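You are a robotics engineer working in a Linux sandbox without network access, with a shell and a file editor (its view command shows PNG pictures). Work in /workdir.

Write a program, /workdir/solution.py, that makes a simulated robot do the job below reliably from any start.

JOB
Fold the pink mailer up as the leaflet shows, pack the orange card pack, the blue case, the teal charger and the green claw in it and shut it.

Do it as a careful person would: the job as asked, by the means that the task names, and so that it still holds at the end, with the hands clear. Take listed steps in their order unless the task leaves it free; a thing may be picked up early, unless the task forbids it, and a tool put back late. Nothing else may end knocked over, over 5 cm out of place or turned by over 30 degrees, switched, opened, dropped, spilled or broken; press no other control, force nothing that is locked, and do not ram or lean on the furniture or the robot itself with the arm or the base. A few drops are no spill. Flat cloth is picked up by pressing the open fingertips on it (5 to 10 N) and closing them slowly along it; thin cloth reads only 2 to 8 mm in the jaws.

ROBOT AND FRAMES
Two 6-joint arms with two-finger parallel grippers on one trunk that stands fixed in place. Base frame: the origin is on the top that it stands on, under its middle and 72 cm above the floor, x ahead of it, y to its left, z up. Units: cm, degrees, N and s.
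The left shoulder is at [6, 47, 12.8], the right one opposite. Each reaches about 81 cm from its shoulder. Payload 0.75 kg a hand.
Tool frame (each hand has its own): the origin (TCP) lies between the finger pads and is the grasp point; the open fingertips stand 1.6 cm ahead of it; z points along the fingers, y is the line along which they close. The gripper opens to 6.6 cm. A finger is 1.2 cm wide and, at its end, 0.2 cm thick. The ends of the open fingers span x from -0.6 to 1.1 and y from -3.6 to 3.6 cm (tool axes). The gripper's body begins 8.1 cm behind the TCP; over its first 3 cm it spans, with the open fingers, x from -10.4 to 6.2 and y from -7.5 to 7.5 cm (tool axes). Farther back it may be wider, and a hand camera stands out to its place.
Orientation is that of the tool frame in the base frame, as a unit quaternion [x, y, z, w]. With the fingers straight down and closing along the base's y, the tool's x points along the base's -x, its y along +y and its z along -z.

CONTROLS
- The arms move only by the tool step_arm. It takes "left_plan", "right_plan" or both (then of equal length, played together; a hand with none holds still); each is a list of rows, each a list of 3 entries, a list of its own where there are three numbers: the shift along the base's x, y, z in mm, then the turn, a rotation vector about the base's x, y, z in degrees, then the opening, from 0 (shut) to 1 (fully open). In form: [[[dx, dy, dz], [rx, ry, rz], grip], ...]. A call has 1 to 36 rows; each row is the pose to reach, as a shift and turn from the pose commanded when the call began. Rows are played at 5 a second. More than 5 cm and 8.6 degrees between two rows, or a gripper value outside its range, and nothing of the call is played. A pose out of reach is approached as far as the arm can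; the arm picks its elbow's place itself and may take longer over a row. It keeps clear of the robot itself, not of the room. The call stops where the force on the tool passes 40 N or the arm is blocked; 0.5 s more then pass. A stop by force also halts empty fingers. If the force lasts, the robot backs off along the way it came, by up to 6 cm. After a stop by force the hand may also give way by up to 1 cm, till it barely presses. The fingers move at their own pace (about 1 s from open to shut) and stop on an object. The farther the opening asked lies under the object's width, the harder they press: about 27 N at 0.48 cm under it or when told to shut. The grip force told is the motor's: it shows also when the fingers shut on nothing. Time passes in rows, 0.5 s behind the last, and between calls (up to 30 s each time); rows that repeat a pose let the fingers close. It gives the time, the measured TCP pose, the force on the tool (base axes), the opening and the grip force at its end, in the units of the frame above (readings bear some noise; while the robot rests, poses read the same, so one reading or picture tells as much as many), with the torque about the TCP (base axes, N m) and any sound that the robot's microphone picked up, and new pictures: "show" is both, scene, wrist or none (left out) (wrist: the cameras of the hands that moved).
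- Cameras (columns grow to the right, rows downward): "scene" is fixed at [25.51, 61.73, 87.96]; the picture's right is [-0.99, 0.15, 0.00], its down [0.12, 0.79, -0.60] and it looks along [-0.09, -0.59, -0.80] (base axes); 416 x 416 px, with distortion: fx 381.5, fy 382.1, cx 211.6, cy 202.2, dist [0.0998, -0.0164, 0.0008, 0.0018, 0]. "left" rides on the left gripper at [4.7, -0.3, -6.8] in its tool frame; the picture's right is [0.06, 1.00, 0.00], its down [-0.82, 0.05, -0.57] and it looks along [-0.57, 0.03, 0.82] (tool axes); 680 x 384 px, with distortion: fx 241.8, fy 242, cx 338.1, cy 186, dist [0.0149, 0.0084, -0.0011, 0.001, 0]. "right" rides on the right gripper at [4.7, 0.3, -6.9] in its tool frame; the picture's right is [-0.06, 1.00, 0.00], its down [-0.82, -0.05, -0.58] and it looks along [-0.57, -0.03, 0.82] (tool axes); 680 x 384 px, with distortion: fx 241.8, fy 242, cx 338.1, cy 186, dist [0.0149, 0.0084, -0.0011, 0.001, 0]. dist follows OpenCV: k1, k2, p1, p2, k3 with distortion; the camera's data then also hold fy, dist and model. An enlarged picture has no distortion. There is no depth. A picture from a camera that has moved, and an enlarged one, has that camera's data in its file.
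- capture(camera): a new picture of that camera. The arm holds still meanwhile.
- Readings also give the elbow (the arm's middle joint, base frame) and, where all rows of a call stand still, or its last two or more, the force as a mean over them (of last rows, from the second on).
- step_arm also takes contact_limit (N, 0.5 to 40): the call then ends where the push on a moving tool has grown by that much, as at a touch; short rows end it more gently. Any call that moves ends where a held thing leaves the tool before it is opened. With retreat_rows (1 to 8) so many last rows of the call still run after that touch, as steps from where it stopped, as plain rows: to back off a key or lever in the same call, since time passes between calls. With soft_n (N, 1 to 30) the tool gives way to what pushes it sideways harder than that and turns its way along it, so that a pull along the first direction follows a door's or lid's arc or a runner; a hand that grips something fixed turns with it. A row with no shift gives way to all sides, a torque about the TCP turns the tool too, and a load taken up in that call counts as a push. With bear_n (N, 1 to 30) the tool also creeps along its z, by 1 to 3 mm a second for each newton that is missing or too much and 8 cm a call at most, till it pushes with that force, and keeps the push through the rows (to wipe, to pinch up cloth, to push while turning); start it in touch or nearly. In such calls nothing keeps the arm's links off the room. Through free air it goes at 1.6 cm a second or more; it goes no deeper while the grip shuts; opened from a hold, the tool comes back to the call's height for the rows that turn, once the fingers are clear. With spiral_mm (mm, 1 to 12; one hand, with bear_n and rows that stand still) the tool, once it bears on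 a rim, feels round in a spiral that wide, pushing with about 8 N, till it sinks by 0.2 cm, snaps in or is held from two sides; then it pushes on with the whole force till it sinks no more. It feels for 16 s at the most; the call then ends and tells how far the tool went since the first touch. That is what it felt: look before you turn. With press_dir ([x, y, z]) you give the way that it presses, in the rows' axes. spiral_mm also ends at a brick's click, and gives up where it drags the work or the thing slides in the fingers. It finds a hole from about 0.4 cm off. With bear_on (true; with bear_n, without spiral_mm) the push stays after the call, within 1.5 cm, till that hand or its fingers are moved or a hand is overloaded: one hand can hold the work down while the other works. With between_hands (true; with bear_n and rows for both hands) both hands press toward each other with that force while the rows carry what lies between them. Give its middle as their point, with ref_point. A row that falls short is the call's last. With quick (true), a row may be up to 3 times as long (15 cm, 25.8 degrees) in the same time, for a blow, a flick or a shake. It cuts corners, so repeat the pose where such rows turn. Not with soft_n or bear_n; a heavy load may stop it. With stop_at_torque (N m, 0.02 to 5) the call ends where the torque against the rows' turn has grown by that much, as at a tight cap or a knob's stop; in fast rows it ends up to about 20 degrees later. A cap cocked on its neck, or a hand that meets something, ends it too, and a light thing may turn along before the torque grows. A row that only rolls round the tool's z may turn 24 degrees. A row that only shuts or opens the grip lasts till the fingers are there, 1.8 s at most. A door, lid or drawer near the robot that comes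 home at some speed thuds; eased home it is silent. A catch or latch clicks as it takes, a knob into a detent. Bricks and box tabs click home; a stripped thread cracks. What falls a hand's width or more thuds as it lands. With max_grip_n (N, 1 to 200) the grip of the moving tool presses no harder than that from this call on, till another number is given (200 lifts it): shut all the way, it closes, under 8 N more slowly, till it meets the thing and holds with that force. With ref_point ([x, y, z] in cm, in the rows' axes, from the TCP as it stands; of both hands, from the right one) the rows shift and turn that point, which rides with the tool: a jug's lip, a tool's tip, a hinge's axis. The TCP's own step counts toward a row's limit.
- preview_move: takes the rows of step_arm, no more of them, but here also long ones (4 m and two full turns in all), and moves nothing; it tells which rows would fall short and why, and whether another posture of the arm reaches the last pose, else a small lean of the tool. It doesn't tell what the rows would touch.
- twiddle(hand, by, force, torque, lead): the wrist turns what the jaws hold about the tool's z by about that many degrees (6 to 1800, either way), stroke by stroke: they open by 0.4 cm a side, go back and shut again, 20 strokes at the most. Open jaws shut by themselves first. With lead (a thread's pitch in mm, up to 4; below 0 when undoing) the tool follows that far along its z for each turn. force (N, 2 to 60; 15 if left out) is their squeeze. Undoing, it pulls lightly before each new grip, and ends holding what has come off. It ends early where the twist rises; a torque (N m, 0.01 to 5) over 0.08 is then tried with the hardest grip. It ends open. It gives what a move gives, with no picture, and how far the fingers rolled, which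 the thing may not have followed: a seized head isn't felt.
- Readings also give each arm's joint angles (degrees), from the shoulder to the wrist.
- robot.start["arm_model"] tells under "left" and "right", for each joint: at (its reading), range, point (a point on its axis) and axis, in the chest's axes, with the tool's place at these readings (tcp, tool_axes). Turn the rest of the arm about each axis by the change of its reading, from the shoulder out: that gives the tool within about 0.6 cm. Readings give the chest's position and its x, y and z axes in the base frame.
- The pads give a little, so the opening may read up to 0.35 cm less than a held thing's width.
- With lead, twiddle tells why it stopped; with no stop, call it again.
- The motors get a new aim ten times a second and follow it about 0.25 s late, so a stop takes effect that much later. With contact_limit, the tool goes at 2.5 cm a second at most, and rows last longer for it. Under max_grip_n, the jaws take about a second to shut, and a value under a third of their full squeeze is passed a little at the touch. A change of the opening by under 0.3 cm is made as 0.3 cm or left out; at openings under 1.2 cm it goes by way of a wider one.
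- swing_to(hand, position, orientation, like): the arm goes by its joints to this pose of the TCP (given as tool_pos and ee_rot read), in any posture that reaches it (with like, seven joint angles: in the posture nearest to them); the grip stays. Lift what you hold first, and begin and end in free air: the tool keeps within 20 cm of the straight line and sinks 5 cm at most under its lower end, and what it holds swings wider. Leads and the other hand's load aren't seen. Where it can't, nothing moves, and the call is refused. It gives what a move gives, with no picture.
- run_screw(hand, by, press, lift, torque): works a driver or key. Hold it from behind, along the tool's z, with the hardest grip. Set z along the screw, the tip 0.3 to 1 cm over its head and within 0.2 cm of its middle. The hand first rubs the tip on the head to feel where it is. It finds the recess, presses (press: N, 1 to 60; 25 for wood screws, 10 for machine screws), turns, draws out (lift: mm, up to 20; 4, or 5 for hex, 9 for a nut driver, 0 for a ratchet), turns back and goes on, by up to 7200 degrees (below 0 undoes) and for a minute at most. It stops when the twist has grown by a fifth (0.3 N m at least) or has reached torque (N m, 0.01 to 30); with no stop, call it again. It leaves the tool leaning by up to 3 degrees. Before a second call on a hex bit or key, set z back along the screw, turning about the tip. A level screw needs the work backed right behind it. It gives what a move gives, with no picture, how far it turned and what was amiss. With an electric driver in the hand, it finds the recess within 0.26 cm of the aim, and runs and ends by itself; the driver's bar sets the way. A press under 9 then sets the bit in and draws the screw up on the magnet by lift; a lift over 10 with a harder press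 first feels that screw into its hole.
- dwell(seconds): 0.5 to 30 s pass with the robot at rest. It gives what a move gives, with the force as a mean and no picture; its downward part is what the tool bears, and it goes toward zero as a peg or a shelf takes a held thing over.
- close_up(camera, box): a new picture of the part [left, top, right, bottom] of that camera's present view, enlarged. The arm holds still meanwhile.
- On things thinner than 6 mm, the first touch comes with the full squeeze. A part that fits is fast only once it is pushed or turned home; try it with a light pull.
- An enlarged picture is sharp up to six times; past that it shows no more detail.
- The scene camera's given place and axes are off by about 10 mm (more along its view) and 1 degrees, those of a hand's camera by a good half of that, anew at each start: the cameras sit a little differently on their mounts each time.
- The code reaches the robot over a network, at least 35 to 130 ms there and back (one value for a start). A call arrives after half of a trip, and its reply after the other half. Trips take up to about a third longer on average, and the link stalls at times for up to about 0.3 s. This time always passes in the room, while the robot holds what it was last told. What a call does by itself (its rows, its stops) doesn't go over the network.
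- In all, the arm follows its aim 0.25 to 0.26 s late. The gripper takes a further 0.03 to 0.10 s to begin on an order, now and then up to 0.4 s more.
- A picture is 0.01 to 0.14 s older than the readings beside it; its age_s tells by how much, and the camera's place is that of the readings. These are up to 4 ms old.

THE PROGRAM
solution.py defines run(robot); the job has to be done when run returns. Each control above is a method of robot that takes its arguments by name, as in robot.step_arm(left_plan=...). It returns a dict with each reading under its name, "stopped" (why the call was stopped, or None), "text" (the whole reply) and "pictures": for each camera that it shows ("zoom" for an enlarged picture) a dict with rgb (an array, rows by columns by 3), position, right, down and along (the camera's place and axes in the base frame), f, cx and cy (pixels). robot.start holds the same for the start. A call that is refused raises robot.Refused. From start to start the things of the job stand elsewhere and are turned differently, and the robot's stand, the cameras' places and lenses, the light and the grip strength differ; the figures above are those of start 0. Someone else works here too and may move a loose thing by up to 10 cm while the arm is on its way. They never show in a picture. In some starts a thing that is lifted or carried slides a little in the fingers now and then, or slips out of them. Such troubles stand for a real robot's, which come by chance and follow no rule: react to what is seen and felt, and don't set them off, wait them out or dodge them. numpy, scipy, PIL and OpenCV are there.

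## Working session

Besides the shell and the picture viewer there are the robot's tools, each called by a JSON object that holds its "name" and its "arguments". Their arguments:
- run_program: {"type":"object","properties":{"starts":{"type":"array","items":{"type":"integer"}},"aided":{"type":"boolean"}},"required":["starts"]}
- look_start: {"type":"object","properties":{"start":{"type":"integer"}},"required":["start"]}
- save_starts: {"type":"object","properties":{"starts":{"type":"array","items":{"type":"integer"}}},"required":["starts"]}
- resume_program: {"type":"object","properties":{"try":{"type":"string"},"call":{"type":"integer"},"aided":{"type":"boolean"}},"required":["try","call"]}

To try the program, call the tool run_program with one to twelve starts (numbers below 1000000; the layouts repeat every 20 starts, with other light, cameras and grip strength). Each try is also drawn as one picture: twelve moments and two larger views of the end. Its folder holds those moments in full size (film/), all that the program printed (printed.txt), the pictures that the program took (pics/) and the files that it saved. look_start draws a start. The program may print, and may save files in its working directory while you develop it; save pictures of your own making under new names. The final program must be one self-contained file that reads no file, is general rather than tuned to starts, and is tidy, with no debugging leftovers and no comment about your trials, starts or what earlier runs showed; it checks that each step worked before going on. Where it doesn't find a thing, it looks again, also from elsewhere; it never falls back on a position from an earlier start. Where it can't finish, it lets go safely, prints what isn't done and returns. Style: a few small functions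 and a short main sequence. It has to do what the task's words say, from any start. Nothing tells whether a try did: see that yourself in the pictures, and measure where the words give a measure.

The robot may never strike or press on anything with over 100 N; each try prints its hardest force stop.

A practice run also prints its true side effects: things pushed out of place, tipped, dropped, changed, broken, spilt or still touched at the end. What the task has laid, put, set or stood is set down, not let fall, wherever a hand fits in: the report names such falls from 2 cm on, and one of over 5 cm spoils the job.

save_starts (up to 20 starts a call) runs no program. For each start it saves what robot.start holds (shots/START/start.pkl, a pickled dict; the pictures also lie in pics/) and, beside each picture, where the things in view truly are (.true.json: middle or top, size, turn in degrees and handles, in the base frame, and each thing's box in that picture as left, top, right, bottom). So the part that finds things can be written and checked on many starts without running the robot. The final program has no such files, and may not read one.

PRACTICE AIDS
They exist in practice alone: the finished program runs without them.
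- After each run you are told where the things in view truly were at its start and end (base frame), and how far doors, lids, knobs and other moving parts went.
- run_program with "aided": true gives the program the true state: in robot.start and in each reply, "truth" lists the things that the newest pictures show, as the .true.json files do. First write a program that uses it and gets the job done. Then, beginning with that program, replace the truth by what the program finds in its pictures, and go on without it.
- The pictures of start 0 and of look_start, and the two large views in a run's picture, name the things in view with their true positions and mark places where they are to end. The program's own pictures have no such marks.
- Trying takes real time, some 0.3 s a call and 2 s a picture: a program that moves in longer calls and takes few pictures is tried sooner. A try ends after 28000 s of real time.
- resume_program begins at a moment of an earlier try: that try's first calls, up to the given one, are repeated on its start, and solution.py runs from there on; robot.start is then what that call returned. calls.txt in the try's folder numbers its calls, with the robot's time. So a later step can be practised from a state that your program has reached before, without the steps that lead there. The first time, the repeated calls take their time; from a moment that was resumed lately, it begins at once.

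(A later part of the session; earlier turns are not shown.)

```bash
cd /workdir && cat src/d_cell.py src/h_job.py
```

```text
# ---------------------------------------------------------------- the workplace

LENS_TO_TIP, SIGHT = np.array([-4.4, 0, 8.4]), unit([-.33, 0, 1])     # in the tool frame; the sight passes the fingers


class Cell:
    """The robot with what it knows of the things on the table."""

    def __init__(self, robot):
        self.robot, self.arms = robot, Arms(robot)
        self.mounts = {camera: np.zeros(6) for camera in (*HANDS, 'scene')}
        self.white = dict.fromkeys(self.mounts, 1)              # the colour in which each camera sees the table
        self.scene = View(robot.start['pictures']['scene'], 'scene', self.arms)
        self.box = None
        self.unsure, self.locked, self.packed = [], [], []      # creases being worked, creases that are fast, things in the mailer
        self.setbacks = []                                      # where the mailer lay when attempts at the present step failed
        self.furniture = ROUND_POLE
        self.board = self.table = None

    def set_board(self, x, y, yaw):
        """The board lies square to the table, which reaches past everything on it. The leaflet leans behind the pole, before a wall."""
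        self.board = np.array([x, y, (yaw + 90) % 180 - 90])
        middle, R = np.array([x, y, 0]), turn(self.board[2] * Z)
        plate = as_balls(table_grid((-15, -7), (15.1, 7.1), 1).reshape(-1, 3) @ R.T + middle - .3 * Z, 1)
        load = as_balls(table_grid((-12, -3), (12.1, 3.1), 2).reshape(-1, 3) @ R.T + middle + 1.7 * Z, 2.5)
        leaflet = as_balls([R @ [-11 - z / 3, y, z] for y in range(-27, 19, 3) for z in range(0, 43, 3)], 3)
        leaflet = leaflet[distance(leaflet * [1, 1, 0, 1], plate) > 1]
        standing = np.vstack([plate[:, :3], *SHOULDER.values()]) @ R[:, :2]
        wall = as_balls([R @ [min(standing[:, 0].min() - 14, -28) - 1e4, 0, 30]], 1e4)
        self.furniture = np.vstack([ROUND_POLE, wall, leaflet, plate, load])
        self.table = R[:, :2], standing.min(0) - 12, standing.max(0) + 5

    def inland(self, points):
        """How far the points lie from the table's edges."""
        axes, low, high = self.table
        return np.minimum(points @ axes - low, high - points @ axes).min(-1)

    def corrected(self, view):
        view.place = view.true_place(self.mounts[view.camera], self.arms.offset.get(view.camera))
        return view

    def picture(self, camera):
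        return self.corrected(View(self.robot.capture(camera=camera)['pictures'][camera], camera, self.arms, self.white[camera]))

    def close_up(self, points):
        """An enlarged picture of these points from the scene camera."""
        size = len(self.scene.pink)
        pixels = np.clip(self.corrected(self.scene).pixels(points), 0, size)
        side = int(np.clip(np.ptp(pixels, axis=0).max() + 16, size / 6, size))
        left, top = np.clip((pixels.min(0) + pixels.max(0) - side) / 2, 0, size - side).astype(int).tolist()
        reply = self.robot.close_up(camera='scene', box=[left, top, left + side, top + side])
        return self.corrected(View(reply['pictures']['zoom'], 'scene', self.arms))

    def obstacles(self, hand):
        return np.vstack([self.furniture, self.arms.balls(OTHER[hand])] + ([box_balls(self.box)] if self.box else []))

    def swing(self, hand, q, gap=OPEN, load=False):
        def room(track):
            balls = arm_balls(hand, track, max(gap, self.arms.aim[hand].gap))
            if load:
                tip, R = tip_of(hand, track)
                balls = np.hstack([balls] + [as_balls(tip + x * R[..., 0], 2)[:, None] for x in (-4, 0, 4)])
            return np.c_[distance(balls, obstacles), distance(balls[:, :19], ROUND_BASE[hand]), balls[..., 2] - balls[..., 3], 2.5 + leeway(track) / 2].min(1)

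        obstacles = self.obstacles(hand)
        self.arms.play({hand: [Posture(row, gap) for row in route(hand, self.arms.aim[hand].q, q, room)]})
        if np.linalg.norm(self.arms.pose(hand).tip - self.arms.aimed(hand).tip) > 1.3:
            self.arms.adrift.add(hand)

    def travel(self, hand, pose, load=False):
        self.swing(hand, joints_for(hand, pose.tip, pose.R), pose.gap, load)

    def park(self, *hands):
        for hand in hands:
            if abs(self.arms.aim[hand].q - PARKED[hand]).max() > .15:
                self.swing(hand, PARKED[hand])


@contextmanager
def optional(cell):
    """For a move that the job can do without."""
    try:
        yield
    except Failed:
        cell.arms.back_off()


def watch(cell, hand, target, reach=32, attempt=0):
    """Turn the hand's camera on the target from the arm's own side, and from elsewhere with each attempt."""
    toward = bearing_of(target - SHOULDER[hand])
    sides = np.roll([0, 35, -35], -attempt)
    R = np.array([pointing(toward + side, tilt) for side in sides for tilt in (18, 8, -4)])
    q = joints_for(hand, target + R @ (LENS_TO_TIP - reach * SIGHT), R)
    ease, q = leeway(q), np.clip(q, LOWEST, HIGHEST)
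    room = distance(arm_balls(hand, q, OPEN), cell.obstacles(hand)).min(1)
    best = (np.minimum(room, 4) + np.clip(ease, -10, 4) / 10).argmax()
    if room[best] < 2.5:
        cell.park(hand)
    elif abs(q[best] - cell.arms.aim[hand].q).max() > .08:
        cell.swing(hand, q[best])


def viewpoints(cell, hand, target, count):
    """Postures, as unlike each other as may be, from which the hand's camera looks at the target."""
    random = np.random.default_rng(1)
    R = turn(random.normal(0, 28, (1500, 3)) * [1, 1, 0]) @ turn(random.uniform(-180, 180, (1500, 1)) * Z) @ turn(180 * Y)
    eye = target + random.normal(0, 5, (1500, 3)) * [1, 1, 0] - R @ SIGHT * random.uniform(22, 32, (1500, 1))
    tip = eye + R @ LENS_TO_TIP
    q = joints_for(hand, tip, R)
    q = q[(leeway(q) > 12) & (abs(q[:, 3]) < 1.5) & (abs(q[:, 5]) < 2.3) & (tip[:, 2] > 11) & (R[:, 2, 2] < -.6)
          & (np.linalg.norm(tip - SHOULDER[hand], axis=1) > 16)]
    balls = arm_balls(hand, q, OPEN)
    q = q[(distance(balls, cell.obstacles(hand)).min(1) > 6) & (balls[:, :19, 0].min(1) > 8) & (balls[..., 2].min(1) > 10)]
    if len(q) < count:
        raise Failed(f'the {hand} hand cannot get a view of the mailer')
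    chosen = [abs(q[:, 3:] - [0, 1, 0]).sum(1).argmin()]
    while len(chosen) < count:
        chosen.append(cdist(q * [2, 2, 2, 1, 1.5, .8], q[chosen] * [2, 2, 2, 1, 1.5, .8]).min(1).argmax())
    return sorted(q[chosen], key=lambda angles: angles[5])


def table_colour(cell, views):
    """The colour, at a brightness of 1, that the table has round the flat blank."""
    around = (EDGE + 2.5 * EDGE_NORMAL)[RIM]
    around = placed(frames(cell.box), around, EDGE_PANEL[RIM])[panel_at(around) < 0]
    colours = np.vstack([sample(view.rgb, view.pixels(around)[None])[0] for view in views])
    colours = colours[colours[:, 1] > .7 * np.percentile(colours[:, 1], 90)]
    return np.median(colours / colours.mean(1, keepdims=True), 0)


def calibrate(cell):
    """Use the flat blank as a target to find the joints' offsets and the cameras' true places."""
    blank = box_balls(cell.box)[:, :3]
    middle = np.array([cell.box['x'], cell.box['y'], 0])
    views = [cell.close_up(blank)]
    for hand in HANDS:
        for q in viewpoints(cell, hand, middle, 9):
            with optional(cell):
                cell.swing(hand, q)
                cell.arms.reading = cell.robot.dwell(seconds=.5)
                views.append(cell.picture(hand))
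        with optional(cell):
            cell.park(hand)
    for _ in range(2):
        fixes = [(view, fix) for view in views if (fix := locate_camera(cell.corrected(view), cell.box))]
        cell.box, offsets, cell.mounts = calibration_from(fixes, cell.box)
        for hand in HANDS:
            cell.arms.set_offset(hand, offsets[hand])
    cell.white.update({hand: table_colour(cell, [view for view in views if view.camera == hand]) for hand in HANDS})
    return views


def survey(cell):
    """Find the blank and the board, then calibrate."""
    cell.park(RIGHT, LEFT)
    views = [cell.picture('scene')]
    for hand, x, y in (LEFT, 35, 15), (RIGHT, 25, -20), (LEFT, 25, 28), (RIGHT, 28, 0):
        if not (spot_blank(views) and spot_board(views)):
            watch(cell, hand, np.array([x, y, 0]))
            views.append(cell.picture(hand))
            cell.park(hand)
    cell.box, board = spot_blank(views), spot_board(views)
    if not (cell.box and board):
        raise Failed('the mailer or the board is nowhere to be seen')
    cell.set_board(*board)
    views += calibrate(cell)
    cell.set_board(*spot_board([cell.corrected(view) for view in views]) or board)


def outline_points(box, margin):
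    points = box_balls(box)[:, :3]
    return np.vstack([points + margin * way for way in (X, Y, -X, -Y)])


def look(cell):
    """Bring the mailer's state up to date from all three cameras."""
    middle = np.array([cell.box['x'], cell.box['y'], 3])
    worked = placed(frames(cell.box), FACE, FACE_PANEL)[carried_by(*cell.unsure or ['floor'])[FACE_PANEL]].mean(0)
    cell.arms.anchor()
    for attempt in range(3):
        for hand in sorted(HANDS, key=lambda hand: cell.arms.aimed(hand).tip[2]):
            with optional(cell):
                watch(cell, hand, (middle + worked) / 2, attempt=attempt)
        views = [cell.close_up(outline_points(cell.box, 4 + 5 * attempt)), *map(cell.picture, HANDS)]
        seen = see_mailer(views, cell.box, cell.unsure, [name for name in list(PANELS)[1:] if name not in cell.locked])
        if support(views, seen, carried_by('floor')) > 120:
            cell.box, cell.unsure = seen, []
            return
    raise Failed('the mailer cannot be made out')


def glance(cell):
    """Check with the scene camera that the mailer has stayed in its place."""
    views, whole = [cell.close_up(outline_points(cell.box, 4))], carried_by('floor')
    seen = see_mailer(views, cell.box, [], [])
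    shift = abs(box_balls(seen) - box_balls(cell.box)).max()
    if shift > .6 and support(views, seen, whole) > max(support(views, cell.box, whole), 0) + 30:
        cell.box = seen
        if shift > 3:
            raise Failed('the mailer has moved')


# ---------------------------------------------------------------- the job

def see_to(cell, step, is_done, act, tries=8):
    """Act until the step is seen to be done; after a mishap, let go and look first."""
    before, cell.setbacks = cell.setbacks, []
    while not (done := is_done()) and len(cell.setbacks) < tries:
        try:
            act()
        except Failed as failure:
            print(f'{step}: {failure}')
            cell.arms.back_off()
            look(cell)
        cell.setbacks.append(place_of(cell.box))
    cell.setbacks = before
    if not done:
        raise Failed(f'{step} did not work')


def go_through(cell, step, work):
    """For work that leaves nothing to see: it is done once it has run to its end without a mishap."""
    done = []
    see_to(cell, step, lambda: done, lambda: done.append(perform(cell, work)))


def fold(cell, make_work, name, least):
    see_to(cell, f'folding the {name}', lambda: cell.box[name] > least, lambda: perform(cell, make_work(cell.box, name, len(cell.setbacks))))


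def easier_first(cell, make_work):
    """The two sides, beginning with the one whose work is easier from where the mailer lies."""
    return sorted(SIDE, key=lambda side: difficulty(cell, make_work(side)))


def fold_walls(cell):
    """The back wall is turned up by an ear, so its ears are creased while it still lies flat."""
    fold(cell, pry_up, 'front', 16)
    fold(cell, fold_flap, 'front', 83)
    for side in easier_first(cell, lambda side: pry_up(cell.box, 'back ear' + SIDE[side], 0)):
        fold(cell, pry_up, 'back ear' + SIDE[side], 16)
        fold(cell, fold_flap, 'back ear' + SIDE[side], 80)
    fold(cell, raise_back, 'back', 28)
    for side in easier_first(cell, lambda side: fold_front_ear(cell.box, 'front ear' + SIDE[side], 0)):
        fold(cell, fold_front_ear, 'front ear' + SIDE[side], 78)


def lock_side(cell, side):
    """Each of its two tabs clicks as it goes home."""
    def act():
        fold(cell, lift_side, 'outer' + SIDE[side], 10)
        perform(cell, lock_again(side) if is_rolled(cell.box, side) else roll_side(cell.box, side))

    clicks = cell.arms.clicks + 2
    try:
        see_to(cell, 'locking a side', lambda: cell.arms.clicks >= clicks, act)
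    except Failed:
        if not is_rolled(cell.box, side):
            raise
        print('A side stays rolled, but its tabs were not heard to click.')
    cell.locked += ['front'] + [name + SIDE[side] for name in ('outer', 'top', 'inner', 'front ear', 'back ear')]
    cell.box.update(dict.fromkeys(cell.locked, 90), front=88.5)
    go_through(cell, 'pressing a side home', press_rim(side))


def pack_and_make_room(cell, name):
    see_to(cell, f'packing the {name}', lambda: name in cell.packed, lambda: pack(cell, name))
    if THINGS[name].spread:
        go_through(cell, 'making room', making_room(*THINGS[name].spread))


def close_mailer(cell):
    for side in easier_first(cell, lambda side: fold_wing(cell.box, 'wing' + SIDE[side], 0)):
        fold(cell, fold_wing, 'wing' + SIDE[side], 84)
    fold(cell, fold_tuck, 'tuck', 45)
    see_to(cell, 'shutting the lid', lambda: cell.box['back'] + cell.box['lid'] > 179 - 2 * min(len(cell.setbacks), 3),
           lambda: perform(cell, shut_lid(cell.box)))


def run(robot):
    cell, to_do = Cell(robot), ['fold the mailer', *(f'pack the {name}' for name in THINGS), 'shut the mailer']
    try:
        survey(cell)
        fold_walls(cell)
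        for side in easier_first(cell, lambda side: roll_side(cell.box | {'outer' + SIDE[side]: 15}, side)):
            lock_side(cell, side)
        to_do.pop(0)
        for name in THINGS:
            pack_and_make_room(cell, name)
            to_do.pop(0)
        close_mailer(cell)
    except Failed as failure:
        print(f'Stopped: {failure}. Not done: {", ".join(to_do)}.')
        cell.arms.back_off()
    for hand in HANDS:
        with suppress(Failed):
            cell.park(hand)
```

```bash
cd /workdir && cat src/e_plan.py
```

```text
# ---------------------------------------------------------------- one hand holds, the other works

class Work(NamedTuple):
    paths: list                         # any one of them does the work; like the holds, they are in the mailer's frame
    holds: list = []                    # short paths, one of which the other hand takes first
    stages: list = []                   # the creases' angles on the way
    result: dict = {}                   # those that the work should leave
    held: dict = {}                     # those that the hold brings about
    hands: tuple = HANDS
    drawbacks: list = 0                 # added to the cost of each path
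    spared: np.ndarray = POLE[1:]       # balls in the base frame that the lid has to keep off
    stroke: Callable = Arms.follow


Plan = namedtuple('Plan', 'cost way worker path hold')
Drag = namedtuple('Drag', 'count strain hold balls')

HOLD_FORCE, DRAG_FORCE = 12, 5


def place_of(box):
    return np.array([box['x'], box['y'], box['yaw']])


def at_place(place, pose):
    """A pose of the mailer's frame in the base frame, for one place of the mailer or many."""
    R = turn(place[..., 2:] * Z)
    return pose._replace(tip=R @ pose.tip + place * [1, 1, 0], R=R @ pose.R, force=R @ pose.force)


def on_box(cell, path):
    return [at_place(place_of(cell.box), pose) for pose in path]


def shaped(box, changes=()):
    """The mailer in its own frame, with some creases at other angles."""
    return {**box, 'x': 0, 'y': 0, 'yaw': 0, 'tipped': 0, **dict(changes)}


def raised(*shapes):
    """Balls for the card that is off the table."""
    card = np.unique(np.vstack([box_balls(shape) for shape in shapes]).round(1), axis=0)
    return np.vstack([card[card[:, 2] > .6], [0, 0, -9, 0]])


def presses(*spots, brace=0 * Z):
    """Holds with the shut fingers on card that lies on the table, braced sideways with this force."""
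    holds = []
    for (x, y), tilt, bearing, roll in product(spots, (10, 28, 44), range(0, 360, 30), (0, 90, -90)):
        tip, R = np.array([x, y, CARD + (.2 if roll else .6) * sin(tilt)]), pointing(bearing, tilt, roll)
        holds.append([Pose(tip + 7 * Z, R, 0), Pose(tip + .6 * Z, R, 0), Pose(tip, R, 0, step=SLOW), Pose(tip, R, 0, -.7 * HOLD_FORCE * Z),
                      Pose(tip, R, 0, brace - HOLD_FORCE * Z)])
    return holds


def pinch(shape, name, spot, slant, flip):
    """A hold on a panel at a spot of the blank. At slant 0 the hand comes over the edge that faces the crease."""
    R, shift = frame_of(shape, name)
    y, z = flip * Z, -turn(slant * Z) @ PANELS[name].outward
    tip, R = R @ [*spot, CARD / 2] + shift, R @ np.transpose([np.cross(y, z), y, z])
    return [Pose(tip - 5 * R[:, 2], R, 4), Pose(tip, R, 4), Pose(tip, R, 0), Pose(tip, R, 0), Pose(tip, R, 0)]


def clear_places(cell, places, shapes, spared=POLE[1:]):
    """How much room the mailer has at each place, from the things around it and from falling off the table."""
    def least(chart, points):
        points = np.unique(np.vstack([np.round(points * [.7, .7, 0]) / .7, 0 * Z]), axis=0)
        return in_parts(lambda part: sample(chart, (points @ turn(part[:, 2:] * Z).swapaxes(1, 2) + part[:, None] - grid[0, 0])[..., :2]).min(1), places)

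    def away(things):
        return distance(np.dstack([grid, grid[..., 2]]), things * [1, 1, 0, 1])

    grid = table_grid((-40, -80), (80, 80), 1.)
    outline = np.vstack([placed(frames(shape), EDGE[RIM], EDGE_PANEL[RIM]) for shape in shapes])
    weights = np.array([placed(frames(shape), FACE, FACE_PANEL).mean(0) for shape in shapes])
    card, stands, others = raised(*shapes)[:, :3], np.vstack([POLE, *BASES.values()]), cell.furniture[len(ROUND_POLE):]
    return np.min([least(away(others[others[:, 2] < 4]), outline) + .5,
                   least(away(stands[stands[:, 2] < 4]), card[card[:, 2] < 10]) + 1,        # flat card passes under the robot's feet
                   least(away(stands[stands[:, 2] > 9]), card),
                   least(away(spared), card[card[:, 2] > 7]) + 1,
                   least(cell.inland(grid), np.c_[PANELS['floor'].outline, np.zeros(4)]) + 4,
                   least(cell.inland(grid), weights) - 3.5], 0)


class Ways:
    """The places of the mailer on a grid through its present one (which comes first), and the shortest free way to slide it to each."""
    STEP, SIZE, CORNER = np.array([2, 2, 10]), (22, 40, 36), np.array([0, -40, -180])
    MOVES = np.array(list(product((-1, 0, 1), repeat=3)))
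    STRIDES = np.linalg.norm(MOVES * [2, 2, 3], axis=1) + 1e3 * ~MOVES.any(1)

    def __init__(self, cell):
        self.start = place_of(cell.box)
        self.places = (self.start - self.CORNER + np.argwhere(np.ones(self.SIZE)) * self.STEP) % (self.STEP * self.SIZE) + self.CORNER
        room = clear_places(cell, self.places, [shaped(cell.box)])
        free = (room > np.minimum(1, room[0] - .6 + .1 * self.remoteness(self.start))) & (self.places - self.CORNER >= [2, 2, 0]).all(1)
        free &= cell.box['lid'] < 45
        self.stuck = free & has_handle(cell.box)        # where no hand gets at the front wall
        for hold, hand in product(handles(cell.box) * has_handle(cell.box), HANDS):
            self.stuck[self.stuck] = ~holdable(cell, hand, hold, self.places[self.stuck], 1)[0]
        toll = np.where(free, np.maximum(0, 3 - room) ** 2 + 60 * self.stuck, np.inf).reshape(self.SIZE)
        self.length = np.full(self.SIZE, np.inf)
        self.length[0, 0, 0] = 0
        for _ in range(50):
            self.length = np.minimum(self.length, toll + grey_erosion(self.length, structure=-self.STRIDES.reshape(3, 3, 3), mode='wrap'))

    def remoteness(self, place):
        return np.linalg.norm(((self.places - place + 180) % 360 - 180) * [1, 1, .3], axis=1)

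    def to(self, index):
        trail = [np.array(np.unravel_index(index, self.SIZE))]
        while (trail[0] % self.SIZE).any():
            near = trail[0] + self.MOVES
            trail.insert(0, near[(self.length[tuple((near % self.SIZE).T)] + self.STRIDES).argmin()])
        shares = np.linspace(0, len(trail) - 1, max(2 * len(trail) - 1, 9 * (index > 0)))
        way = np.transpose([np.interp(shares, range(len(trail)), part) for part in (trail - trail[0]).T]) * self.STEP + self.start
        return gaussian_filter1d(np.pad(way, ((4, 4), (0, 0)), 'reflect', reflect_type='odd'), 2, axis=0, truncate=2)[4:-4]


def awkwardness(q):
    return np.maximum(0, 1 - leeway(q) / 25) ** 2 + np.maximum(0, abs(q[..., 3]) - 1.4) ** 2 + 2 * np.maximum(0, abs(q[..., 2] - 1.7) - .6)


def strain(cell, hand, poses, places):
    """For each place of the mailer, how awkward the poses are for this arm; infinite where it cannot take them."""
    cost, left, before = np.zeros(len(places)), np.arange(len(places)), None
    for pose in poses:
        there = at_place(places[left], pose)
        q = joints_for(hand, there.tip, there.R)
        fine = (leeway(q) > 2) & ((pose.force[2] > -1.9 or pose.tip[2] > 3) | (cell.inland(there.tip) > 3.5))
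        if before is not None:
            fine &= abs(q - before).max(1) < 2
        cost[left] = np.where(fine, np.maximum(cost[left], awkwardness(q) + .04 * max(0, -pose.force[2]) * (1 + pose.R[2, 2])), np.inf)
        left, before = left[fine], q[fine]
    return cost


def ends(path):
    return path[:1] + path[-1:]


def swept(path):
    return np.array([hand_balls(*pose[:3]) for pose in path])


def arms_room(cell, place, worker, path, hold, card):
    """How far both arms keep off the room, each other and (behind the hands) the mailer."""
    card = np.c_[card[:, :3] @ turn(place[2] * Z).T + place * [1, 1, 0], card[:, 3]]
    arms = []
    for hand, poses in [(worker, path[::2] + path[-1:])] + [(OTHER[worker], ends(hold))] * bool(hold):
        poses = [at_place(place, pose) for pose in poses]
        q = joints_for(hand, np.array([p.tip for p in poses]), np.array([p.R for p in poses]))
        balls = arm_balls(hand, q, max(p.gap for p in poses))
        yield distance(balls[:, :19], ROUND_BASE[hand]).min()
        yield distance(balls[:, 8:], np.vstack([cell.furniture, BASES[OTHER[hand]]])).min()
        yield distance(balls[:, :8], cell.furniture).min() + .7
        yield distance(balls[:, 19:], card).min()
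        arms.append(balls.reshape(-1, 4))
    if hold:
        yield distance(*arms).min()


def choose(cell, work, reluctance, slack=0):
    """Where the mailer should lie for this work, and which hand takes which path and hold.
    After a setback it tries other ways, and on a crowded table it makes do with less room."""
    def whim(count):
        return len(cell.setbacks) * random.uniform(0, .15, count)

    random = np.random.default_rng(len(cell.setbacks))
    shapes = [shaped(cell.box)] + [shaped(cell.box, work.held | stage) for stage in [{}, *work.stages]]
    card, still = raised(*shapes), box_balls(shapes[1])
    still = still[np.ptp([box_balls(shaped(shape)) for shape in shapes[1:]], axis=0).max(1) < .01]
    holds = [hold for hold in work.holds
             if (distance(swept(hold[-1:])[:, 8:], raised(shapes[-1])) if hold[0].gap else distance(swept(hold[-1:]), card)).min() > .5]
    ways = Ways(cell)
    length, room = ways.length.ravel(), clear_places(cell, ways.places, shapes, work.spared)
    room[0] += 1.2
    effort = (reluctance * (length > 0) + (.3 * (ways.places[:, 2] != ways.places[0, 2]) + .025 * length) * (.2 if has_handle(cell.box) else 1)
              + .1 * np.maximum(0, 4 - room) + sum(.3 * np.maximum(0, 1 - ways.remoteness(place) / 12) for place in cell.setbacks))
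    usable = np.flatnonzero((room > 2 - slack) & (effort < np.inf) & ((ways.places[:, 0] > 7) | (length == 0)))
    scrape = [np.interp(distance(swept(path)[:, 8:], still).min(), [-.3, 1], [.5, 0], left=np.inf) for path in work.paths]
    if work.holds:
        apart = [distance(swept([hold[-1] for hold in holds]), np.vstack(swept(path))).min(1) for path in work.paths if holds]
    else:
        holds, apart = [[]], np.full((len(work.paths), 1), 9)
    options = []
    for worker in work.hands:
        costs = np.array([effort[usable] + strain(cell, worker, path, ways.places[usable]) + cost
                          for path, cost in zip(work.paths, scrape + whim(len(scrape)) + work.drawbacks)])
        best = np.argsort(costs.min(0))[:900]
        holding = np.array([strain(cell, OTHER[worker], ends(hold), ways.places[usable[best]]) for hold in holds]) + whim((len(holds), 1))
        for path, cost, gaps in zip(work.paths, costs[:, best], apart):
            total = cost + holding + np.where(gaps > 1, .1 * np.maximum(0, 4 - gaps), np.inf)[:, None]
            options += [(total[h, p], usable[best[p]], worker, path, holds[h]) for p, h in enumerate(total.argmin(0)) if total[h, p] < np.inf]
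    for cost, index, *how in sorted(options, key=lambda option: option[0])[:800]:
        if all(gap > (1.3 if index else .7) - slack / 4 for gap in arms_room(cell, ways.places[index], *how, card)):
            return Plan(cost, ways.to(index), *how)
    if slack > 2:
        raise Failed('no place on the table suits this step')
    return choose(cell, work, reluctance, slack + .7)


def difficulty(cell, work):
    with suppress(Failed):
        return choose(cell, work, .4).cost
    return np.inf


def has_handle(box):
    return bool(box['front'] > 60)


def handles(box):
    return [bearing_down(hold, 5) for hold in holding_front(box, (-3, 3, -6, 6), box['front'] + 3)]


def holdable(cell, hand, hold, places, margin=0):
    """For each place of the mailer, whether the hand can keep this hold there, and its posture."""
    q = joints_for(hand, *(pose := at_place(places, hold[-1]))[:2])
    fine = (leeway(q) > 6 + 6 * margin) & ((cell.inland(pose.tip) > 3.5) | (hold[0].gap > 0))
    fine[fine] = leeway(joints_for(hand, *at_place(places[fine], hold[0])[:2])) > 4 * margin - 2
    if fine.any():
        balls, places = arm_balls(hand, q[fine], 0), places[fine]
        local = np.dstack([(balls[..., :3] - places[:, None] * [1, 1, 0]) @ turn(places[:, 2:] * Z), balls[..., 3]])
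        fine[fine] = np.c_[distance(balls, cell.furniture) - 1.5 - margin, distance(balls[:, :19], ROUND_BASE[hand]) - margin,
                           distance(local[:, 8:], raised(shaped(cell.box))) - .6].min(1) > 0
    return fine, q


def drag(cell, hand, holds, way):
    """The hold with which this hand takes the mailer through most places of the way."""
    options = []
    for hold in holds:
        fine, q = holdable(cell, hand, hold, way)
        effort = (awkwardness(q) * fine.cumprod()).max() + 1 + hold[-1].R[2, 2]
        options.append((fine.cumprod().sum(), effort, hold, q))
    *best, q = max(options, key=lambda option: option[0] / 2 - option[1])
    return Drag(*best, arm_balls(hand, q, 0))


def best_drag(cell, way):
    """The part of the way for the next slide, and the holds. Until the front wall gives a handle, it takes both hands to turn the blank."""
    options = []
    if has_handle(cell.box):
        groups = [handles(cell.box)]
    else:
        groups = [presses(spot) for spot in [(x, 0) for x in range(-21, 22, 7)] + [(-5, 20), (5, 20)]]
        for left, right in product(*([drag(cell, hand, holds, way) for holds in groups] for hand in HANDS)):
            apart = [distance(a, b).min() > 2 for a, b in zip(left.balls, right.balls)]
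            count, span = min(left.count, right.count, np.cumprod(apart).sum()), np.linalg.norm(left.hold[0].tip - right.hold[0].tip)
            if count > 3 and span > 13 and np.ptp(way[:, 2]) > 3:
                options.append((count / 2 - left.strain - right.strain - 30 / span, way[:count], {LEFT: left.hold, RIGHT: right.hold}))
        way = way * [1, 1, 0] + way[0] * Z
    options = options or [(one.count / 2 - one.strain - np.linalg.norm(one.hold[-1].tip) / 8, way[:one.count], {hand: one.hold})
                          for hand, holds in product(HANDS, groups) if (one := drag(cell, hand, holds, way)).count > 2]
    if not options:
        raise Failed('neither hand can slide the mailer')
    return max(options, key=lambda option: option[0])[1:]


def take_hold(cell, hand, hold):
    path = on_box(cell, hold)
    cell.travel(hand, path[0])
    cell.arms.follow(hand, path[1:])
    if hold[0].gap > hold[-1].gap and cell.arms.pose(hand).gap < .06:
        raise Failed('the fingers missed the card')


def letting_go(hold):
    first, last = ends(hold)
    away = -6 * last.R[:, 2] if first.gap else first.tip - last.tip
    return [Pose(last.tip, last.R, last.gap), Pose(last.tip, last.R, first.gap), Pose(last.tip + away, last.R, first.gap)]


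def slide(cell, way):
    """Slide the mailer along a way, as far as one hold allows."""
    way, holds = best_drag(cell, way)
    cell.park(*HANDS)
    paths = {}
    for hand, hold in holds.items():
        take_hold(cell, hand, hold)
        poses = [at_place(place, hold[-1]) for place in way]
        paths[hand] = [b if hold[0].gap else b._replace(force=b.force + DRAG_FORCE * unit(b.tip - a.tip), step=SLOW) for a, b in zip(poses, poses[1:])]
    try:
        cell.arms.move(paths)
    finally:
        tip, R, *_ = cell.arms.pose(hand)
        cell.box.update(zip(('x', 'y', 'yaw'), way[np.argmin([np.linalg.norm(p.tip - tip) + 9 * np.linalg.norm(p.R - R) for p in poses])]))
    cell.arms.move({hand: [at_place(way[-1], pose) for pose in letting_go(hold)] for hand, hold in holds.items()})
    look(cell)


def set_upright(cell):
    """Press down a side that is still flat."""
    holds = presses(*[(x * side, 1) for side in SIDE if cell.box['outer' + SIDE[side]] < cell.box['outer' + SIDE[-side]] + 7 for x in (15, 20)])
    drags = {hand: drag(cell, hand, holds, place_of(cell.box)[None]) for hand in HANDS}
    hand = max(HANDS, key=lambda hand: 9 * drags[hand].count - drags[hand].strain)
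    cell.park(OTHER[hand])
    take_hold(cell, hand, drags[hand].hold + letting_go(drags[hand].hold))
    cell.box['tipped'] = 0
    look(cell)


def arrange(cell, work):
    """Bring the mailer to a place that suits the work."""
    for reluctance in .4, .8, 1.2, 2, 3, 5, 9, 9:
        if cell.box['tipped'] > 10:
            set_upright(cell)
        elif len((plan := choose(cell, work, reluctance)).way) > 1:
            slide(cell, plan.way)
        else:
            return plan
    raise Failed('the mailer does not slide to where it is needed')


def perform(cell, work):
    plan = arrange(cell, work)
    holder, release = OTHER[plan.worker], []
    cell.park(plan.worker if plan.hold else holder)
    cell.unsure = [name for name in work.held | work.result if not name.startswith(('top', 'inner'))]
    if plan.hold:
        release = on_box(cell, letting_go(plan.hold))
        take_hold(cell, holder, plan.hold)
        cell.box.update(work.held)
    glance(cell)
    path = on_box(cell, plan.path)
    cell.travel(plan.worker, path[0])
    work.stroke(cell.arms, plan.worker, path[1:])
    cell.box.update(work.result)
    cell.arms.follow(holder, release)
    look(cell)
```

```bash
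cd /workdir && cat src/f_fold.py
```

```text
# ---------------------------------------------------------------- the folds

END = {name: END_X if 'inner' in name else float((panel.outline @ panel.outward[:2]).max()) for name, panel in PANELS.items()}
SETTING_TIME = 9        # seconds for which a crease is held; it then springs back to about 0.6 of that angle
CREASE_TORQUE = .9      # N cm for each cm of crease
OVERFOLD = 150         # leaves a crease square
TIPPED = 13             # tipped over its back edge by this much, the mailer has its sides off the table
ROLLS = 0, -90, 90

# Flaps that have to be pried off the table: where along the crease, how hard the finger butts them,
# spots in line with that push at which the blank is held, and more spots for the fold.
Flap = namedtuple('Flap', 'offset push spots more_spots')
FLAPS = {'front': Flap(2.5, 12, [(2.5, -1), (2.5, 2)], [(-3, 2), (7, 2)]),
         **{'back ear' + n: Flap(9.2, 10, [(2 * s, 9.2), (-3 * s, 9.2)], [(-5 * s, 1), (-5 * s, 17)]) for s, n in SIDE.items()}}


class Crease:
    """Polar coordinates round a panel's crease, at an offset along it. Angle 0 is the panel unfolded."""

    def __init__(self, shape, name, offset=0):
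        panel = PANELS[name]
        R, shift = frame_of(shape, panel.parent)
        axis = abs(np.cross(panel.outward, Z))
        self.out, self.up = R @ panel.outward, R @ Z
        self.point = R @ (panel.crease + offset * axis) + shift
        self.length = END[name] - panel.crease @ panel.outward
        self.torque = CREASE_TORQUE * np.ptp(panel.outline @ axis[:2])
        self.edge = self.at(self.length, shape[name])

    def way(self, angle):
        return cos(angle) * self.out + sin(angle) * self.up

    def at(self, radius, angle):
        """A point on the outside of the panel."""
        return self.point + radius * self.way(angle) + CARD / 2 * self.way(angle - 90)

    def polar(self, point):
        out, up = (point - self.point) @ self.out, (point - self.point) @ self.up
        return np.hypot(out, up), np.degrees(np.arctan2(up, out))

    def resistance(self, radius, angle):
        return self.torque / radius * self.way(angle + 90)

    def tool(self, angle, flip, swing=0):
        """Axes of a hand that comes from this angle; the finger `flip` is ahead of the other as the panel folds."""
        y, z = flip * self.way(angle + 90), -self.way(angle)
        return turn(swing * self.up) @ np.transpose([np.cross(y, z), y, z])


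def side_of(name):
    return 1 if name.endswith('+') else -1


def finger(which, point, R, gap=OPEN, **how):
    """The pose that puts the end of one finger (1 or -1 along the tool's y) at the point."""
    return Pose(point - which * R[:, 1] * gap / 2, R, gap, **how)


def arc(*corners):
    """Small steps from one (radius, angle) to the next."""
    return [point for a, b in zip(corners, corners[1:]) for point in np.linspace(a, b, 2 + int(abs(a[1] - b[1]) / 14))[1:]]


def feel_for_table(arms, hand, path):
    """Go down to the path's second pose in small steps till the finger meets the table, and follow the path at that height."""
    arms.follow(hand, path[:1])
    for height in np.arange(.3, -.4, -.15):
        before = arms.pose(hand).tip[2]
        arms.follow(hand, [Pose(path[1].tip + height * Z, *path[1][1:3], step=CREEP)])
        if (sunk := before - arms.pose(hand).tip[2]) < .06:
            break
    arms.follow(hand, [pose._replace(tip=pose.tip + np.clip(height + .05 - sunk, -.15, .25) * Z) for pose in path[1:]])


def pry_up(box, flap, attempt):
    """The lower finger butts the flat flap and lifts it by friction. It stays ajar, so the second time the finger goes under."""
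    offset, push, spots, _ = FLAPS[flap]
    crease, paths, push = Crease(shaped(box, {flap: 0}), flap, offset), [], push + 1.5 * min(attempt, 3)
    edge, out, length = crease.edge, crease.out, crease.length
    for flip, steep in product(FLIPS, (42, 49, 56)):
        R = crease.tool(steep, flip)
        corner = .18 * cos(steep) * Z

        def butt(depth, force):
            return ([finger(-flip, edge + 1.6 * out + 3 * Z, R), finger(-flip, edge + .7 * out + .7 * Z, R)]
                    + [finger(-flip, edge + corner + ahead * out, R, force=-down * Z - inward * out, step=CREEP)
                       for ahead, down, inward in ((.5, 4, 0), (-.15, 4, 4), (-depth, 4, force), (-depth, 1, force), (-depth, 1, force))])

        path = butt(.15, push)
        path += [finger(-flip, crease.at(length - .15, a) + corner, R, step=.25,
                        force=crease.resistance(6, a) * min(1, a / 14) - push * crease.way(a)) for a in (4, 14, 28, 26, 26, 26)]
        path += [finger(-flip, crease.at(length + 1, 26), R)] + butt(.8, 5)
        paths.append(path + raising(crease, length - 1.2, -flip, R))
    return Work(paths, presses(*spots, brace=3.5 * out), [{flap: 30}, {flap: 60}], {flap: 23},
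                drawbacks=[0, .05, .5] * 2, stroke=feel_for_table)        # a steep finger tends to slip off


def raising(crease, radius, which, R):
    """Poses in which a finger that is under a flap turns it half up and leaves it."""
    return ([finger(which, crease.at(r, a) + .1 * Z, R, force=crease.resistance(r, a)) for r, a in arc((radius, 0), (radius, 100 / radius), (radius, 58))]
            + [finger(which, crease.at(crease.length + 2.5, 58 - 150 / crease.length), R)])


def tip_and_lift(arms, hand, path):
    """The hand that holds the front wall tips the mailer over its back edge while the other's finger goes under the side."""
    down = arms.aimed(OTHER[hand])
    backward = down.R[:, 1] * np.sign(down.R[:, 1] @ (path[0].tip - down.tip))
    edge, tipping = (down.tip + 2 * WALL_Y * backward) * [1, 1, 0], turn(TIPPED * np.cross(Z, backward))
    level = down._replace(force=0 * Z, step=SLOW)
    arms.follow(OTHER[hand], [level, level._replace(tip=edge + tipping @ (down.tip - edge), R=tipping @ down.R)])
    arms.follow(hand, path[:2])
    arms.follow(OTHER[hand], [level, down])
    arms.follow(hand, path[2:])


def lift_side(box, name, attempt):
    crease, paths = Crease(shaped(box), name, -4), []
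    crease.length = END_X - OUTER_X
    for flip, steep in product(FLIPS, (42, 49, 56)):
        R = crease.tool(steep, flip)
        path = [finger(-flip, crease.at(crease.length + out, 0) + up * Z, R, step=SLOW) for out, up in ((2, 4), (1.2, .5), (-1.4, .5))]
        paths.append(path + raising(crease, crease.length - 1.9, -flip, R))
    return Work(paths, [bearing_down(hold, 9) for hold in holding_front(box, (-3, 3), 90)],
                [{'tipped': TIPPED}, {name: 30}, {name: 60}], {name: 17}, drawbacks=[0, .05, .2] * 2, stroke=tip_and_lift)


def entry(crease, edge, overlap, R):
    """Poses that bring the shut fingers in behind a free edge, and the radius and angle at which they end."""
    radius, angle = crease.polar(edge)
    angle = max(angle - 200 / radius, 35 / radius)
    return [Pose(crease.at(radius + beyond, angle), R, 0) for beyond in (4, -overlap)], (radius - overlap, angle)


def fold_flap(box, flap, attempt):
    """Push a lifted flap over from behind."""
    offset, _, spots, more_spots = FLAPS[flap]
    crease, paths, overfold = Crease(shaped(box), flap, offset), [], OVERFOLD - 2 * (flap == 'front') + 2 * attempt
    for roll, swing in product(ROLLS, (0, -25, 25, -50, 50)):
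        def tool(angle):
            return pointing(bearing_of(-crease.out) + swing, np.interp(angle, [100, 130], [38, 25]) + abs(swing) / 5, roll)

        path, start = entry(crease, crease.edge, crease.length - 5, tool(0))
        path += [Pose(crease.at(r, a), tool(a), 0, crease.resistance(r, a)) for r, a in arc(start, (5, 128))]
        path += [Pose(crease.at(5, overfold), tool(overfold), 0, 6 * crease.resistance(5, overfold), CREEP, SETTING_TIME)]
        paths.append(path + [Pose(crease.at(r, a), tool(a), 0) for r, a in ((5, 120), (5.5, 85), (9, 55))])
    splayed = {'front ear' + n: -18 for n in SIDE.values() if flap == 'front'}
    return Work(paths, presses(spots[1], *more_spots), [{flap: angle} for angle in (45, 90, 120, overfold)], {flap: 89} | splayed)


def pulling_up(box, side, angle, leans, force):
    """Paths on which a hand takes a back ear and turns the back wall up by it, bearing down with this force."""
    paths = []
    for lean, flip in product(leans, FLIPS):
        def grip(wall):
            shape = shaped(box, {'back': wall, 'back ear' + SIDE[side]: 90})
            return pinch(shape, 'back ear' + SIDE[side], (14 * side, 9.8), side * (angle - lean), flip)

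        paths.append(grip(box['back']) + [grip(wall)[-1]._replace(force=-force * Z, step=SLOW) for wall in np.linspace(box['back'], angle, 6)])
    return paths


def raise_back(box, name, attempt):
    """The higher the wall comes to rest, the less the lid's weight can tip the mailer."""
    paths, drawbacks = [], []
    for side, angle in product(SIDE, (90, 80)):
        for path in pulling_up(box, side, angle, (12, 25, 40, 55), 5):
            half = path[-4]._replace(force=0 * Z)
            paths.append(path + [path[-1]._replace(pause=SETTING_TIME), half, half._replace(gap=4), Pose(half.tip - 6 * half.R[:, 2], half.R, 4)])
            drawbacks.append((90 - angle) / 25)
    return Work(paths, presses((-6, -1), (6, -1)), [{name: angle} for angle in range(10, 91, 16)], {name: HALF_UP}, drawbacks=drawbacks)


def bearing_down(path, force=HOLD_FORCE):
    return path + [path[-1]._replace(force=-force * Z)]


def holding_back(box, side):
    """The wall is kept just short of upright, or a side that is rolled would land on it."""
    return pulling_up(box, side, 87.5, (15, 28, 40), 10)


def sweeps(crease, start, overfold, tilts):
    """Paths on which the shut fingers sweep a panel round its upright crease."""
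    paths, radius = [], crease.length - 1.4
    for tilt, roll in product(tilts, ROLLS):
        def pose(r, angle, **how):
            R = pointing(bearing_of(-crease.way(np.clip(angle - 40, -25, 40))), tilt, roll)
            return Pose(crease.at(r, angle) + .3 * crease.way(angle - 90), R, 0, **how)

        path = [pose(radius + 4.5, start - 28), pose(radius, start - 28)]
        path += [pose(r, a, force=crease.resistance(r, a)) for r, a in arc((radius, start - 28), (radius, overfold - 12))]
        path += [pose(radius, overfold, force=6 * crease.way(overfold + 90), step=SLOW, pause=SETTING_TIME)]
        paths.append(path + [pose(radius, 115), pose(radius, 80), pose(radius + 3, 45)])
    return paths


def holding_front(box, offsets, angle):
    """Holds on the front wall that bring it to this angle."""
    return [pinch(shaped(box), 'front', (x, -10.3), slant, flip) + pinch(shaped(box, {'front': angle}), 'front', (x, -10.3), slant, flip)[-1:]
            for x, slant, flip in product(offsets, (0, -20, 20, -40, 40), FLIPS)]


def fold_front_ear(box, name, attempt):
    side, overfold = side_of(name), OVERFOLD - 3 + 3 * attempt
    crease = Crease(shaped(box, {'front': 89}), name, -9.6)
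    return Work(sweeps(crease, box[name], overfold, (25, 42)), [bearing_down(hold) for hold in holding_front(box, [-5.5 * side], 90)],
                [{name: angle} for angle in (45, 90, 120, overfold)], {name: 89})


def locking(side, R):
    """The poses in which a rolled side is squeezed and left."""
    return [Pose(np.array([EAR_X * side, -1, z]), R, gap, step=SLOW) for z, gap in ((1.9, 0), (10, 2.4))]


def roll_and_lock(arms, hand, path):
    """After the roll, squeeze the side flat and bear down on it till its tabs click into their slots."""
    def here(force=0, **how):
        return [foot._replace(tip=np.r_[foot.tip[:2], arms.pose(hand).tip[2]], force=force * Z, **how)] * 5

    (*roll, foot, away), clicks = path, arms.clicks + 2
    arms.follow(hand, roll)
    for squeeze in 200, 200, 10, 200:
        arms.follow(hand, here(2, squeeze=squeeze))
        if arms.pose(hand).gap > 2.3:
            raise Failed('the inner wall has caught on something')
        push = 11
        for ease in squeeze, squeeze, squeeze, 8, 5:
            if arms.clicks < clicks and arms.pose(hand).gap < 1.1 and arms.pose(hand).tip[2] > 1:
                arms.follow(hand, here(-push, squeeze=ease))
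                push += min(5, 31 - np.linalg.norm(arms.reading[hand + '_wrist_force']))
        arms.follow(hand, here()[:1] + here(gap=2.4) + [foot._replace(gap=2.4)])
        if arms.clicks >= clicks:
            break
    arms.follow(hand, [away])


def roll_side(box, side):
    """The leading finger stands the side up and rolls its inner wall over the ears while the other comes to lie outside the outer wall.
    It begins close to the wall's top, so that the outer of the two creases there gives way first."""
    outer, top, inner = (name + SIDE[side] for name in ('outer', 'top', 'inner'))
    shape, paths, bend = shaped(box), [], box[top] + box[inner]
    foot, head = Crease(shape, outer, -1), Crease(shaped(box, {outer: 91}), top, -1)
    for flip, lean in product(FLIPS, (0, 12, 24)):
        def pose(angle):
            slant, radius = np.interp(angle, [90, 150, 165, 180], [-38, 6, 6, 0]), np.interp(angle, [25, 55, 100, 150, 180], [1.6, 2.2, 2.2, 4.8, 4.3])
            point = head.at(radius, angle) + head.length * head.way(min(angle, 90))
            gap = ((point - head.point) @ head.up + np.interp(angle, [60, 120], [1.4, CARD])) / cos(slant)
            return finger(flip, point, turn(-side * lean * head.up) @ head.tool(slant, flip), min(gap, OPEN),
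                          force=head.resistance(radius + 1, angle) * (angle < 150), step=SLOW)

        if bend < 50:
            path, start = entry(foot, Crease(shape, inner, -1).edge, 1.7, pose(0).R)
            path += [Pose(foot.at(r, a), pose(0).R, 0) for r, a in arc(start, foot.polar(head.at(2.4, bend)))]
        else:       # it has been rolled and has sprung open
            way = [(10, box[outer] - 6), *arc((8, box[outer] - 10), (5.5, box[outer] - 10), (5.5, 91))]
            path = [finger(-flip, foot.at(r, a), pose(0).R, 4.5) for r, a in way]
        path += [pose(angle) for angle in np.r_[np.arange(min(bend + 10, 90), 175, 10), 180]]
        paths.append(path + locking(side, path[-1].R))
    stages = [{outer: 60}, {outer: 90}, {outer: 90, top: 50}] + [{outer: 90, top: 90, inner: angle} for angle in (0, 45, 90)]
    if is_rolled(box, -side):
        return Work(paths, presses((-3 * side, 0), (-5.5 * side, 0)), stages, stages[-1], stroke=roll_and_lock)
    return Work(paths, holding_back(box, -side), stages, stages[-1], {'back': 89}, stroke=roll_and_lock)


def is_rolled(box, side):
    return box['outer' + SIDE[side]] > 80 and box['top' + SIDE[side]] + box['inner' + SIDE[side]] > 140


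def lock_again(side):
    """For a side that is rolled, but whose tabs are not home."""
    paths = [locking(side, pointing(90, tilt, roll)) for tilt, roll in product((12, 24, 36), (0, 180))]
    return Work([[Pose(path[0].tip - away * path[0].R[:, 2], path[0].R, 4) for away in (9, 0)] + path for path in paths],
                result={'outer' + SIDE[side]: 90}, stroke=roll_and_lock)


def press_rim(side):
    """Press a side's tabs right home. The fingertips lie across the rim, so that they neither slip off it nor get into a crease,
    and they meet its inner edge first."""
    rim, paths = np.array([10.3 * side, -2, 6.6]), []
    for bearing, tilt, roll in product(range(0, 360, 45), (8, 24), range(0, 360, 90)):
        if abs((R := pointing(bearing, tilt, roll))[0, 0]) > .6 and -.01 < side * R[2, 0] / R[0, 0] < .22:
            paths.append([Pose(rim + up * Z, R, 0, -force * Z, SLOW) for up, force in [(5, 0), (0, 0), (0, 4), (0, 8), *[(0, 12)] * 4, (0, 0), (5, 0)]])
    return Work(paths)


def fold_wing(box, name, attempt):
    side, overfold = side_of(name), OVERFOLD + 2 * attempt
    holds = [bearing_down(pinch(shaped(box), 'tuck', (x * side, 28), slant * side, flip), 4)
             for x, slant in [(7, 0), (7, 20), (7, 40)] + [(3, 0), (3, -25)] * (attempt > 0) for flip in FLIPS]
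    return Work(sweeps(Crease(shaped(box), name, 21), box[name], overfold, (42, 58, 74)), holds,
                [{name: angle} for angle in (45, 90, 120, overfold)], {name: 90})


def backstops(box):
    """Holds with the open fingers behind the back wall."""
    spot = Crease(shaped(box), 'back').at(5, box['back'])
    return [[Pose(spot + (away + .6 * cos(tilt)) * Y, pointing(-90, tilt, roll), OPEN, step=SLOW) for away in (3, 0)]
            for tilt, roll in product((35, 48, 60), (0, 180))]


def fold_tuck(box, name, attempt):
    """Take the tuck and turn it. It is left well short of square: its spring will keep the lid shut."""
    paths, overfold = [], 108
    for slant, flip in product((0, -20, 20), FLIPS):
        def grip(angle):
            return pinch(shaped(box, {'tuck': angle}), 'tuck', (0, 28.3), slant, flip)

        path = grip(box['tuck']) + [grip(angle)[-1] for angle in np.linspace(box['tuck'], overfold, 8)]
        path += [path[-1]._replace(pause=SETTING_TIME)] + [grip(share * overfold)[-1] for share in (.85, .7, .57)]
        paths.append(path + grip(.57 * overfold)[1::-1])
    return Work(paths, backstops(box), [{name: 50}, {name: overfold}], {name: 60})


def shut_lid(box):
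    """One finger bends the tuck in and steers it behind the front wall; then the other presses the lid down."""
    def stage(rise, tuck):
        return {'lid': 180 - box['back'] - rise, 'tuck': tuck}

    def spots(rise, tuck):
        crease = Crease(shaped(box, stage(rise, tuck)), 'tuck')
        return crease.at(3.7, tuck), crease.at(-3, 0)

    rise, paths = 180 - box['back'] - box['lid'], []
    corners = [(min(rise, r), tuck) for r, tuck in ((rise, box['tuck']), (61, 88), (44, 112), (30, 111), (19, 106))]
    way = [step for a, b in zip(corners, corners[1:]) for step in np.linspace(a, b, 4)[:-1]] + corners[-1:]
    for flip, lean in product(FLIPS, (0, -20, 20)):
        def steer(on_tuck, on_lid):
            _, ahead, up = on_lid - on_tuck
            R = pointing(90, max(0, np.degrees(np.arctan2(up, ahead))), 90 * flip) @ turn(lean * Y)
            return finger(-flip, on_tuck, R, np.hypot(ahead, up), force=3 * unit([0, WALL_Y, WALL_Y] - on_lid), step=SLOW)

        path = [steer(*spots(*step)) for step in way if rise > 20]
        R = pointing(90, 10, 90 * flip) @ turn(lean * Y)
        path += [finger(flip, spots(min(r, rise), 90)[1], R, force=-3 * Z, step=SLOW) for r in (18, 12, 6, 0)]
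        path += [finger(flip, spots(-1.5, 90)[1], R, force=-9 * Z, pause=SETTING_TIME), finger(flip, spots(0, 90)[1] + 6 * Z, R, step=SLOW)]
        paths.append([Pose(path[0].tip + 3 * Z, *path[0][1:3]), path[0]._replace(force=0 * Z)] + path[1:])
    return Work(paths, backstops(box), [stage(*step) for step in way[::2]] + [stage(0, 85)], stage(0, 89))
```

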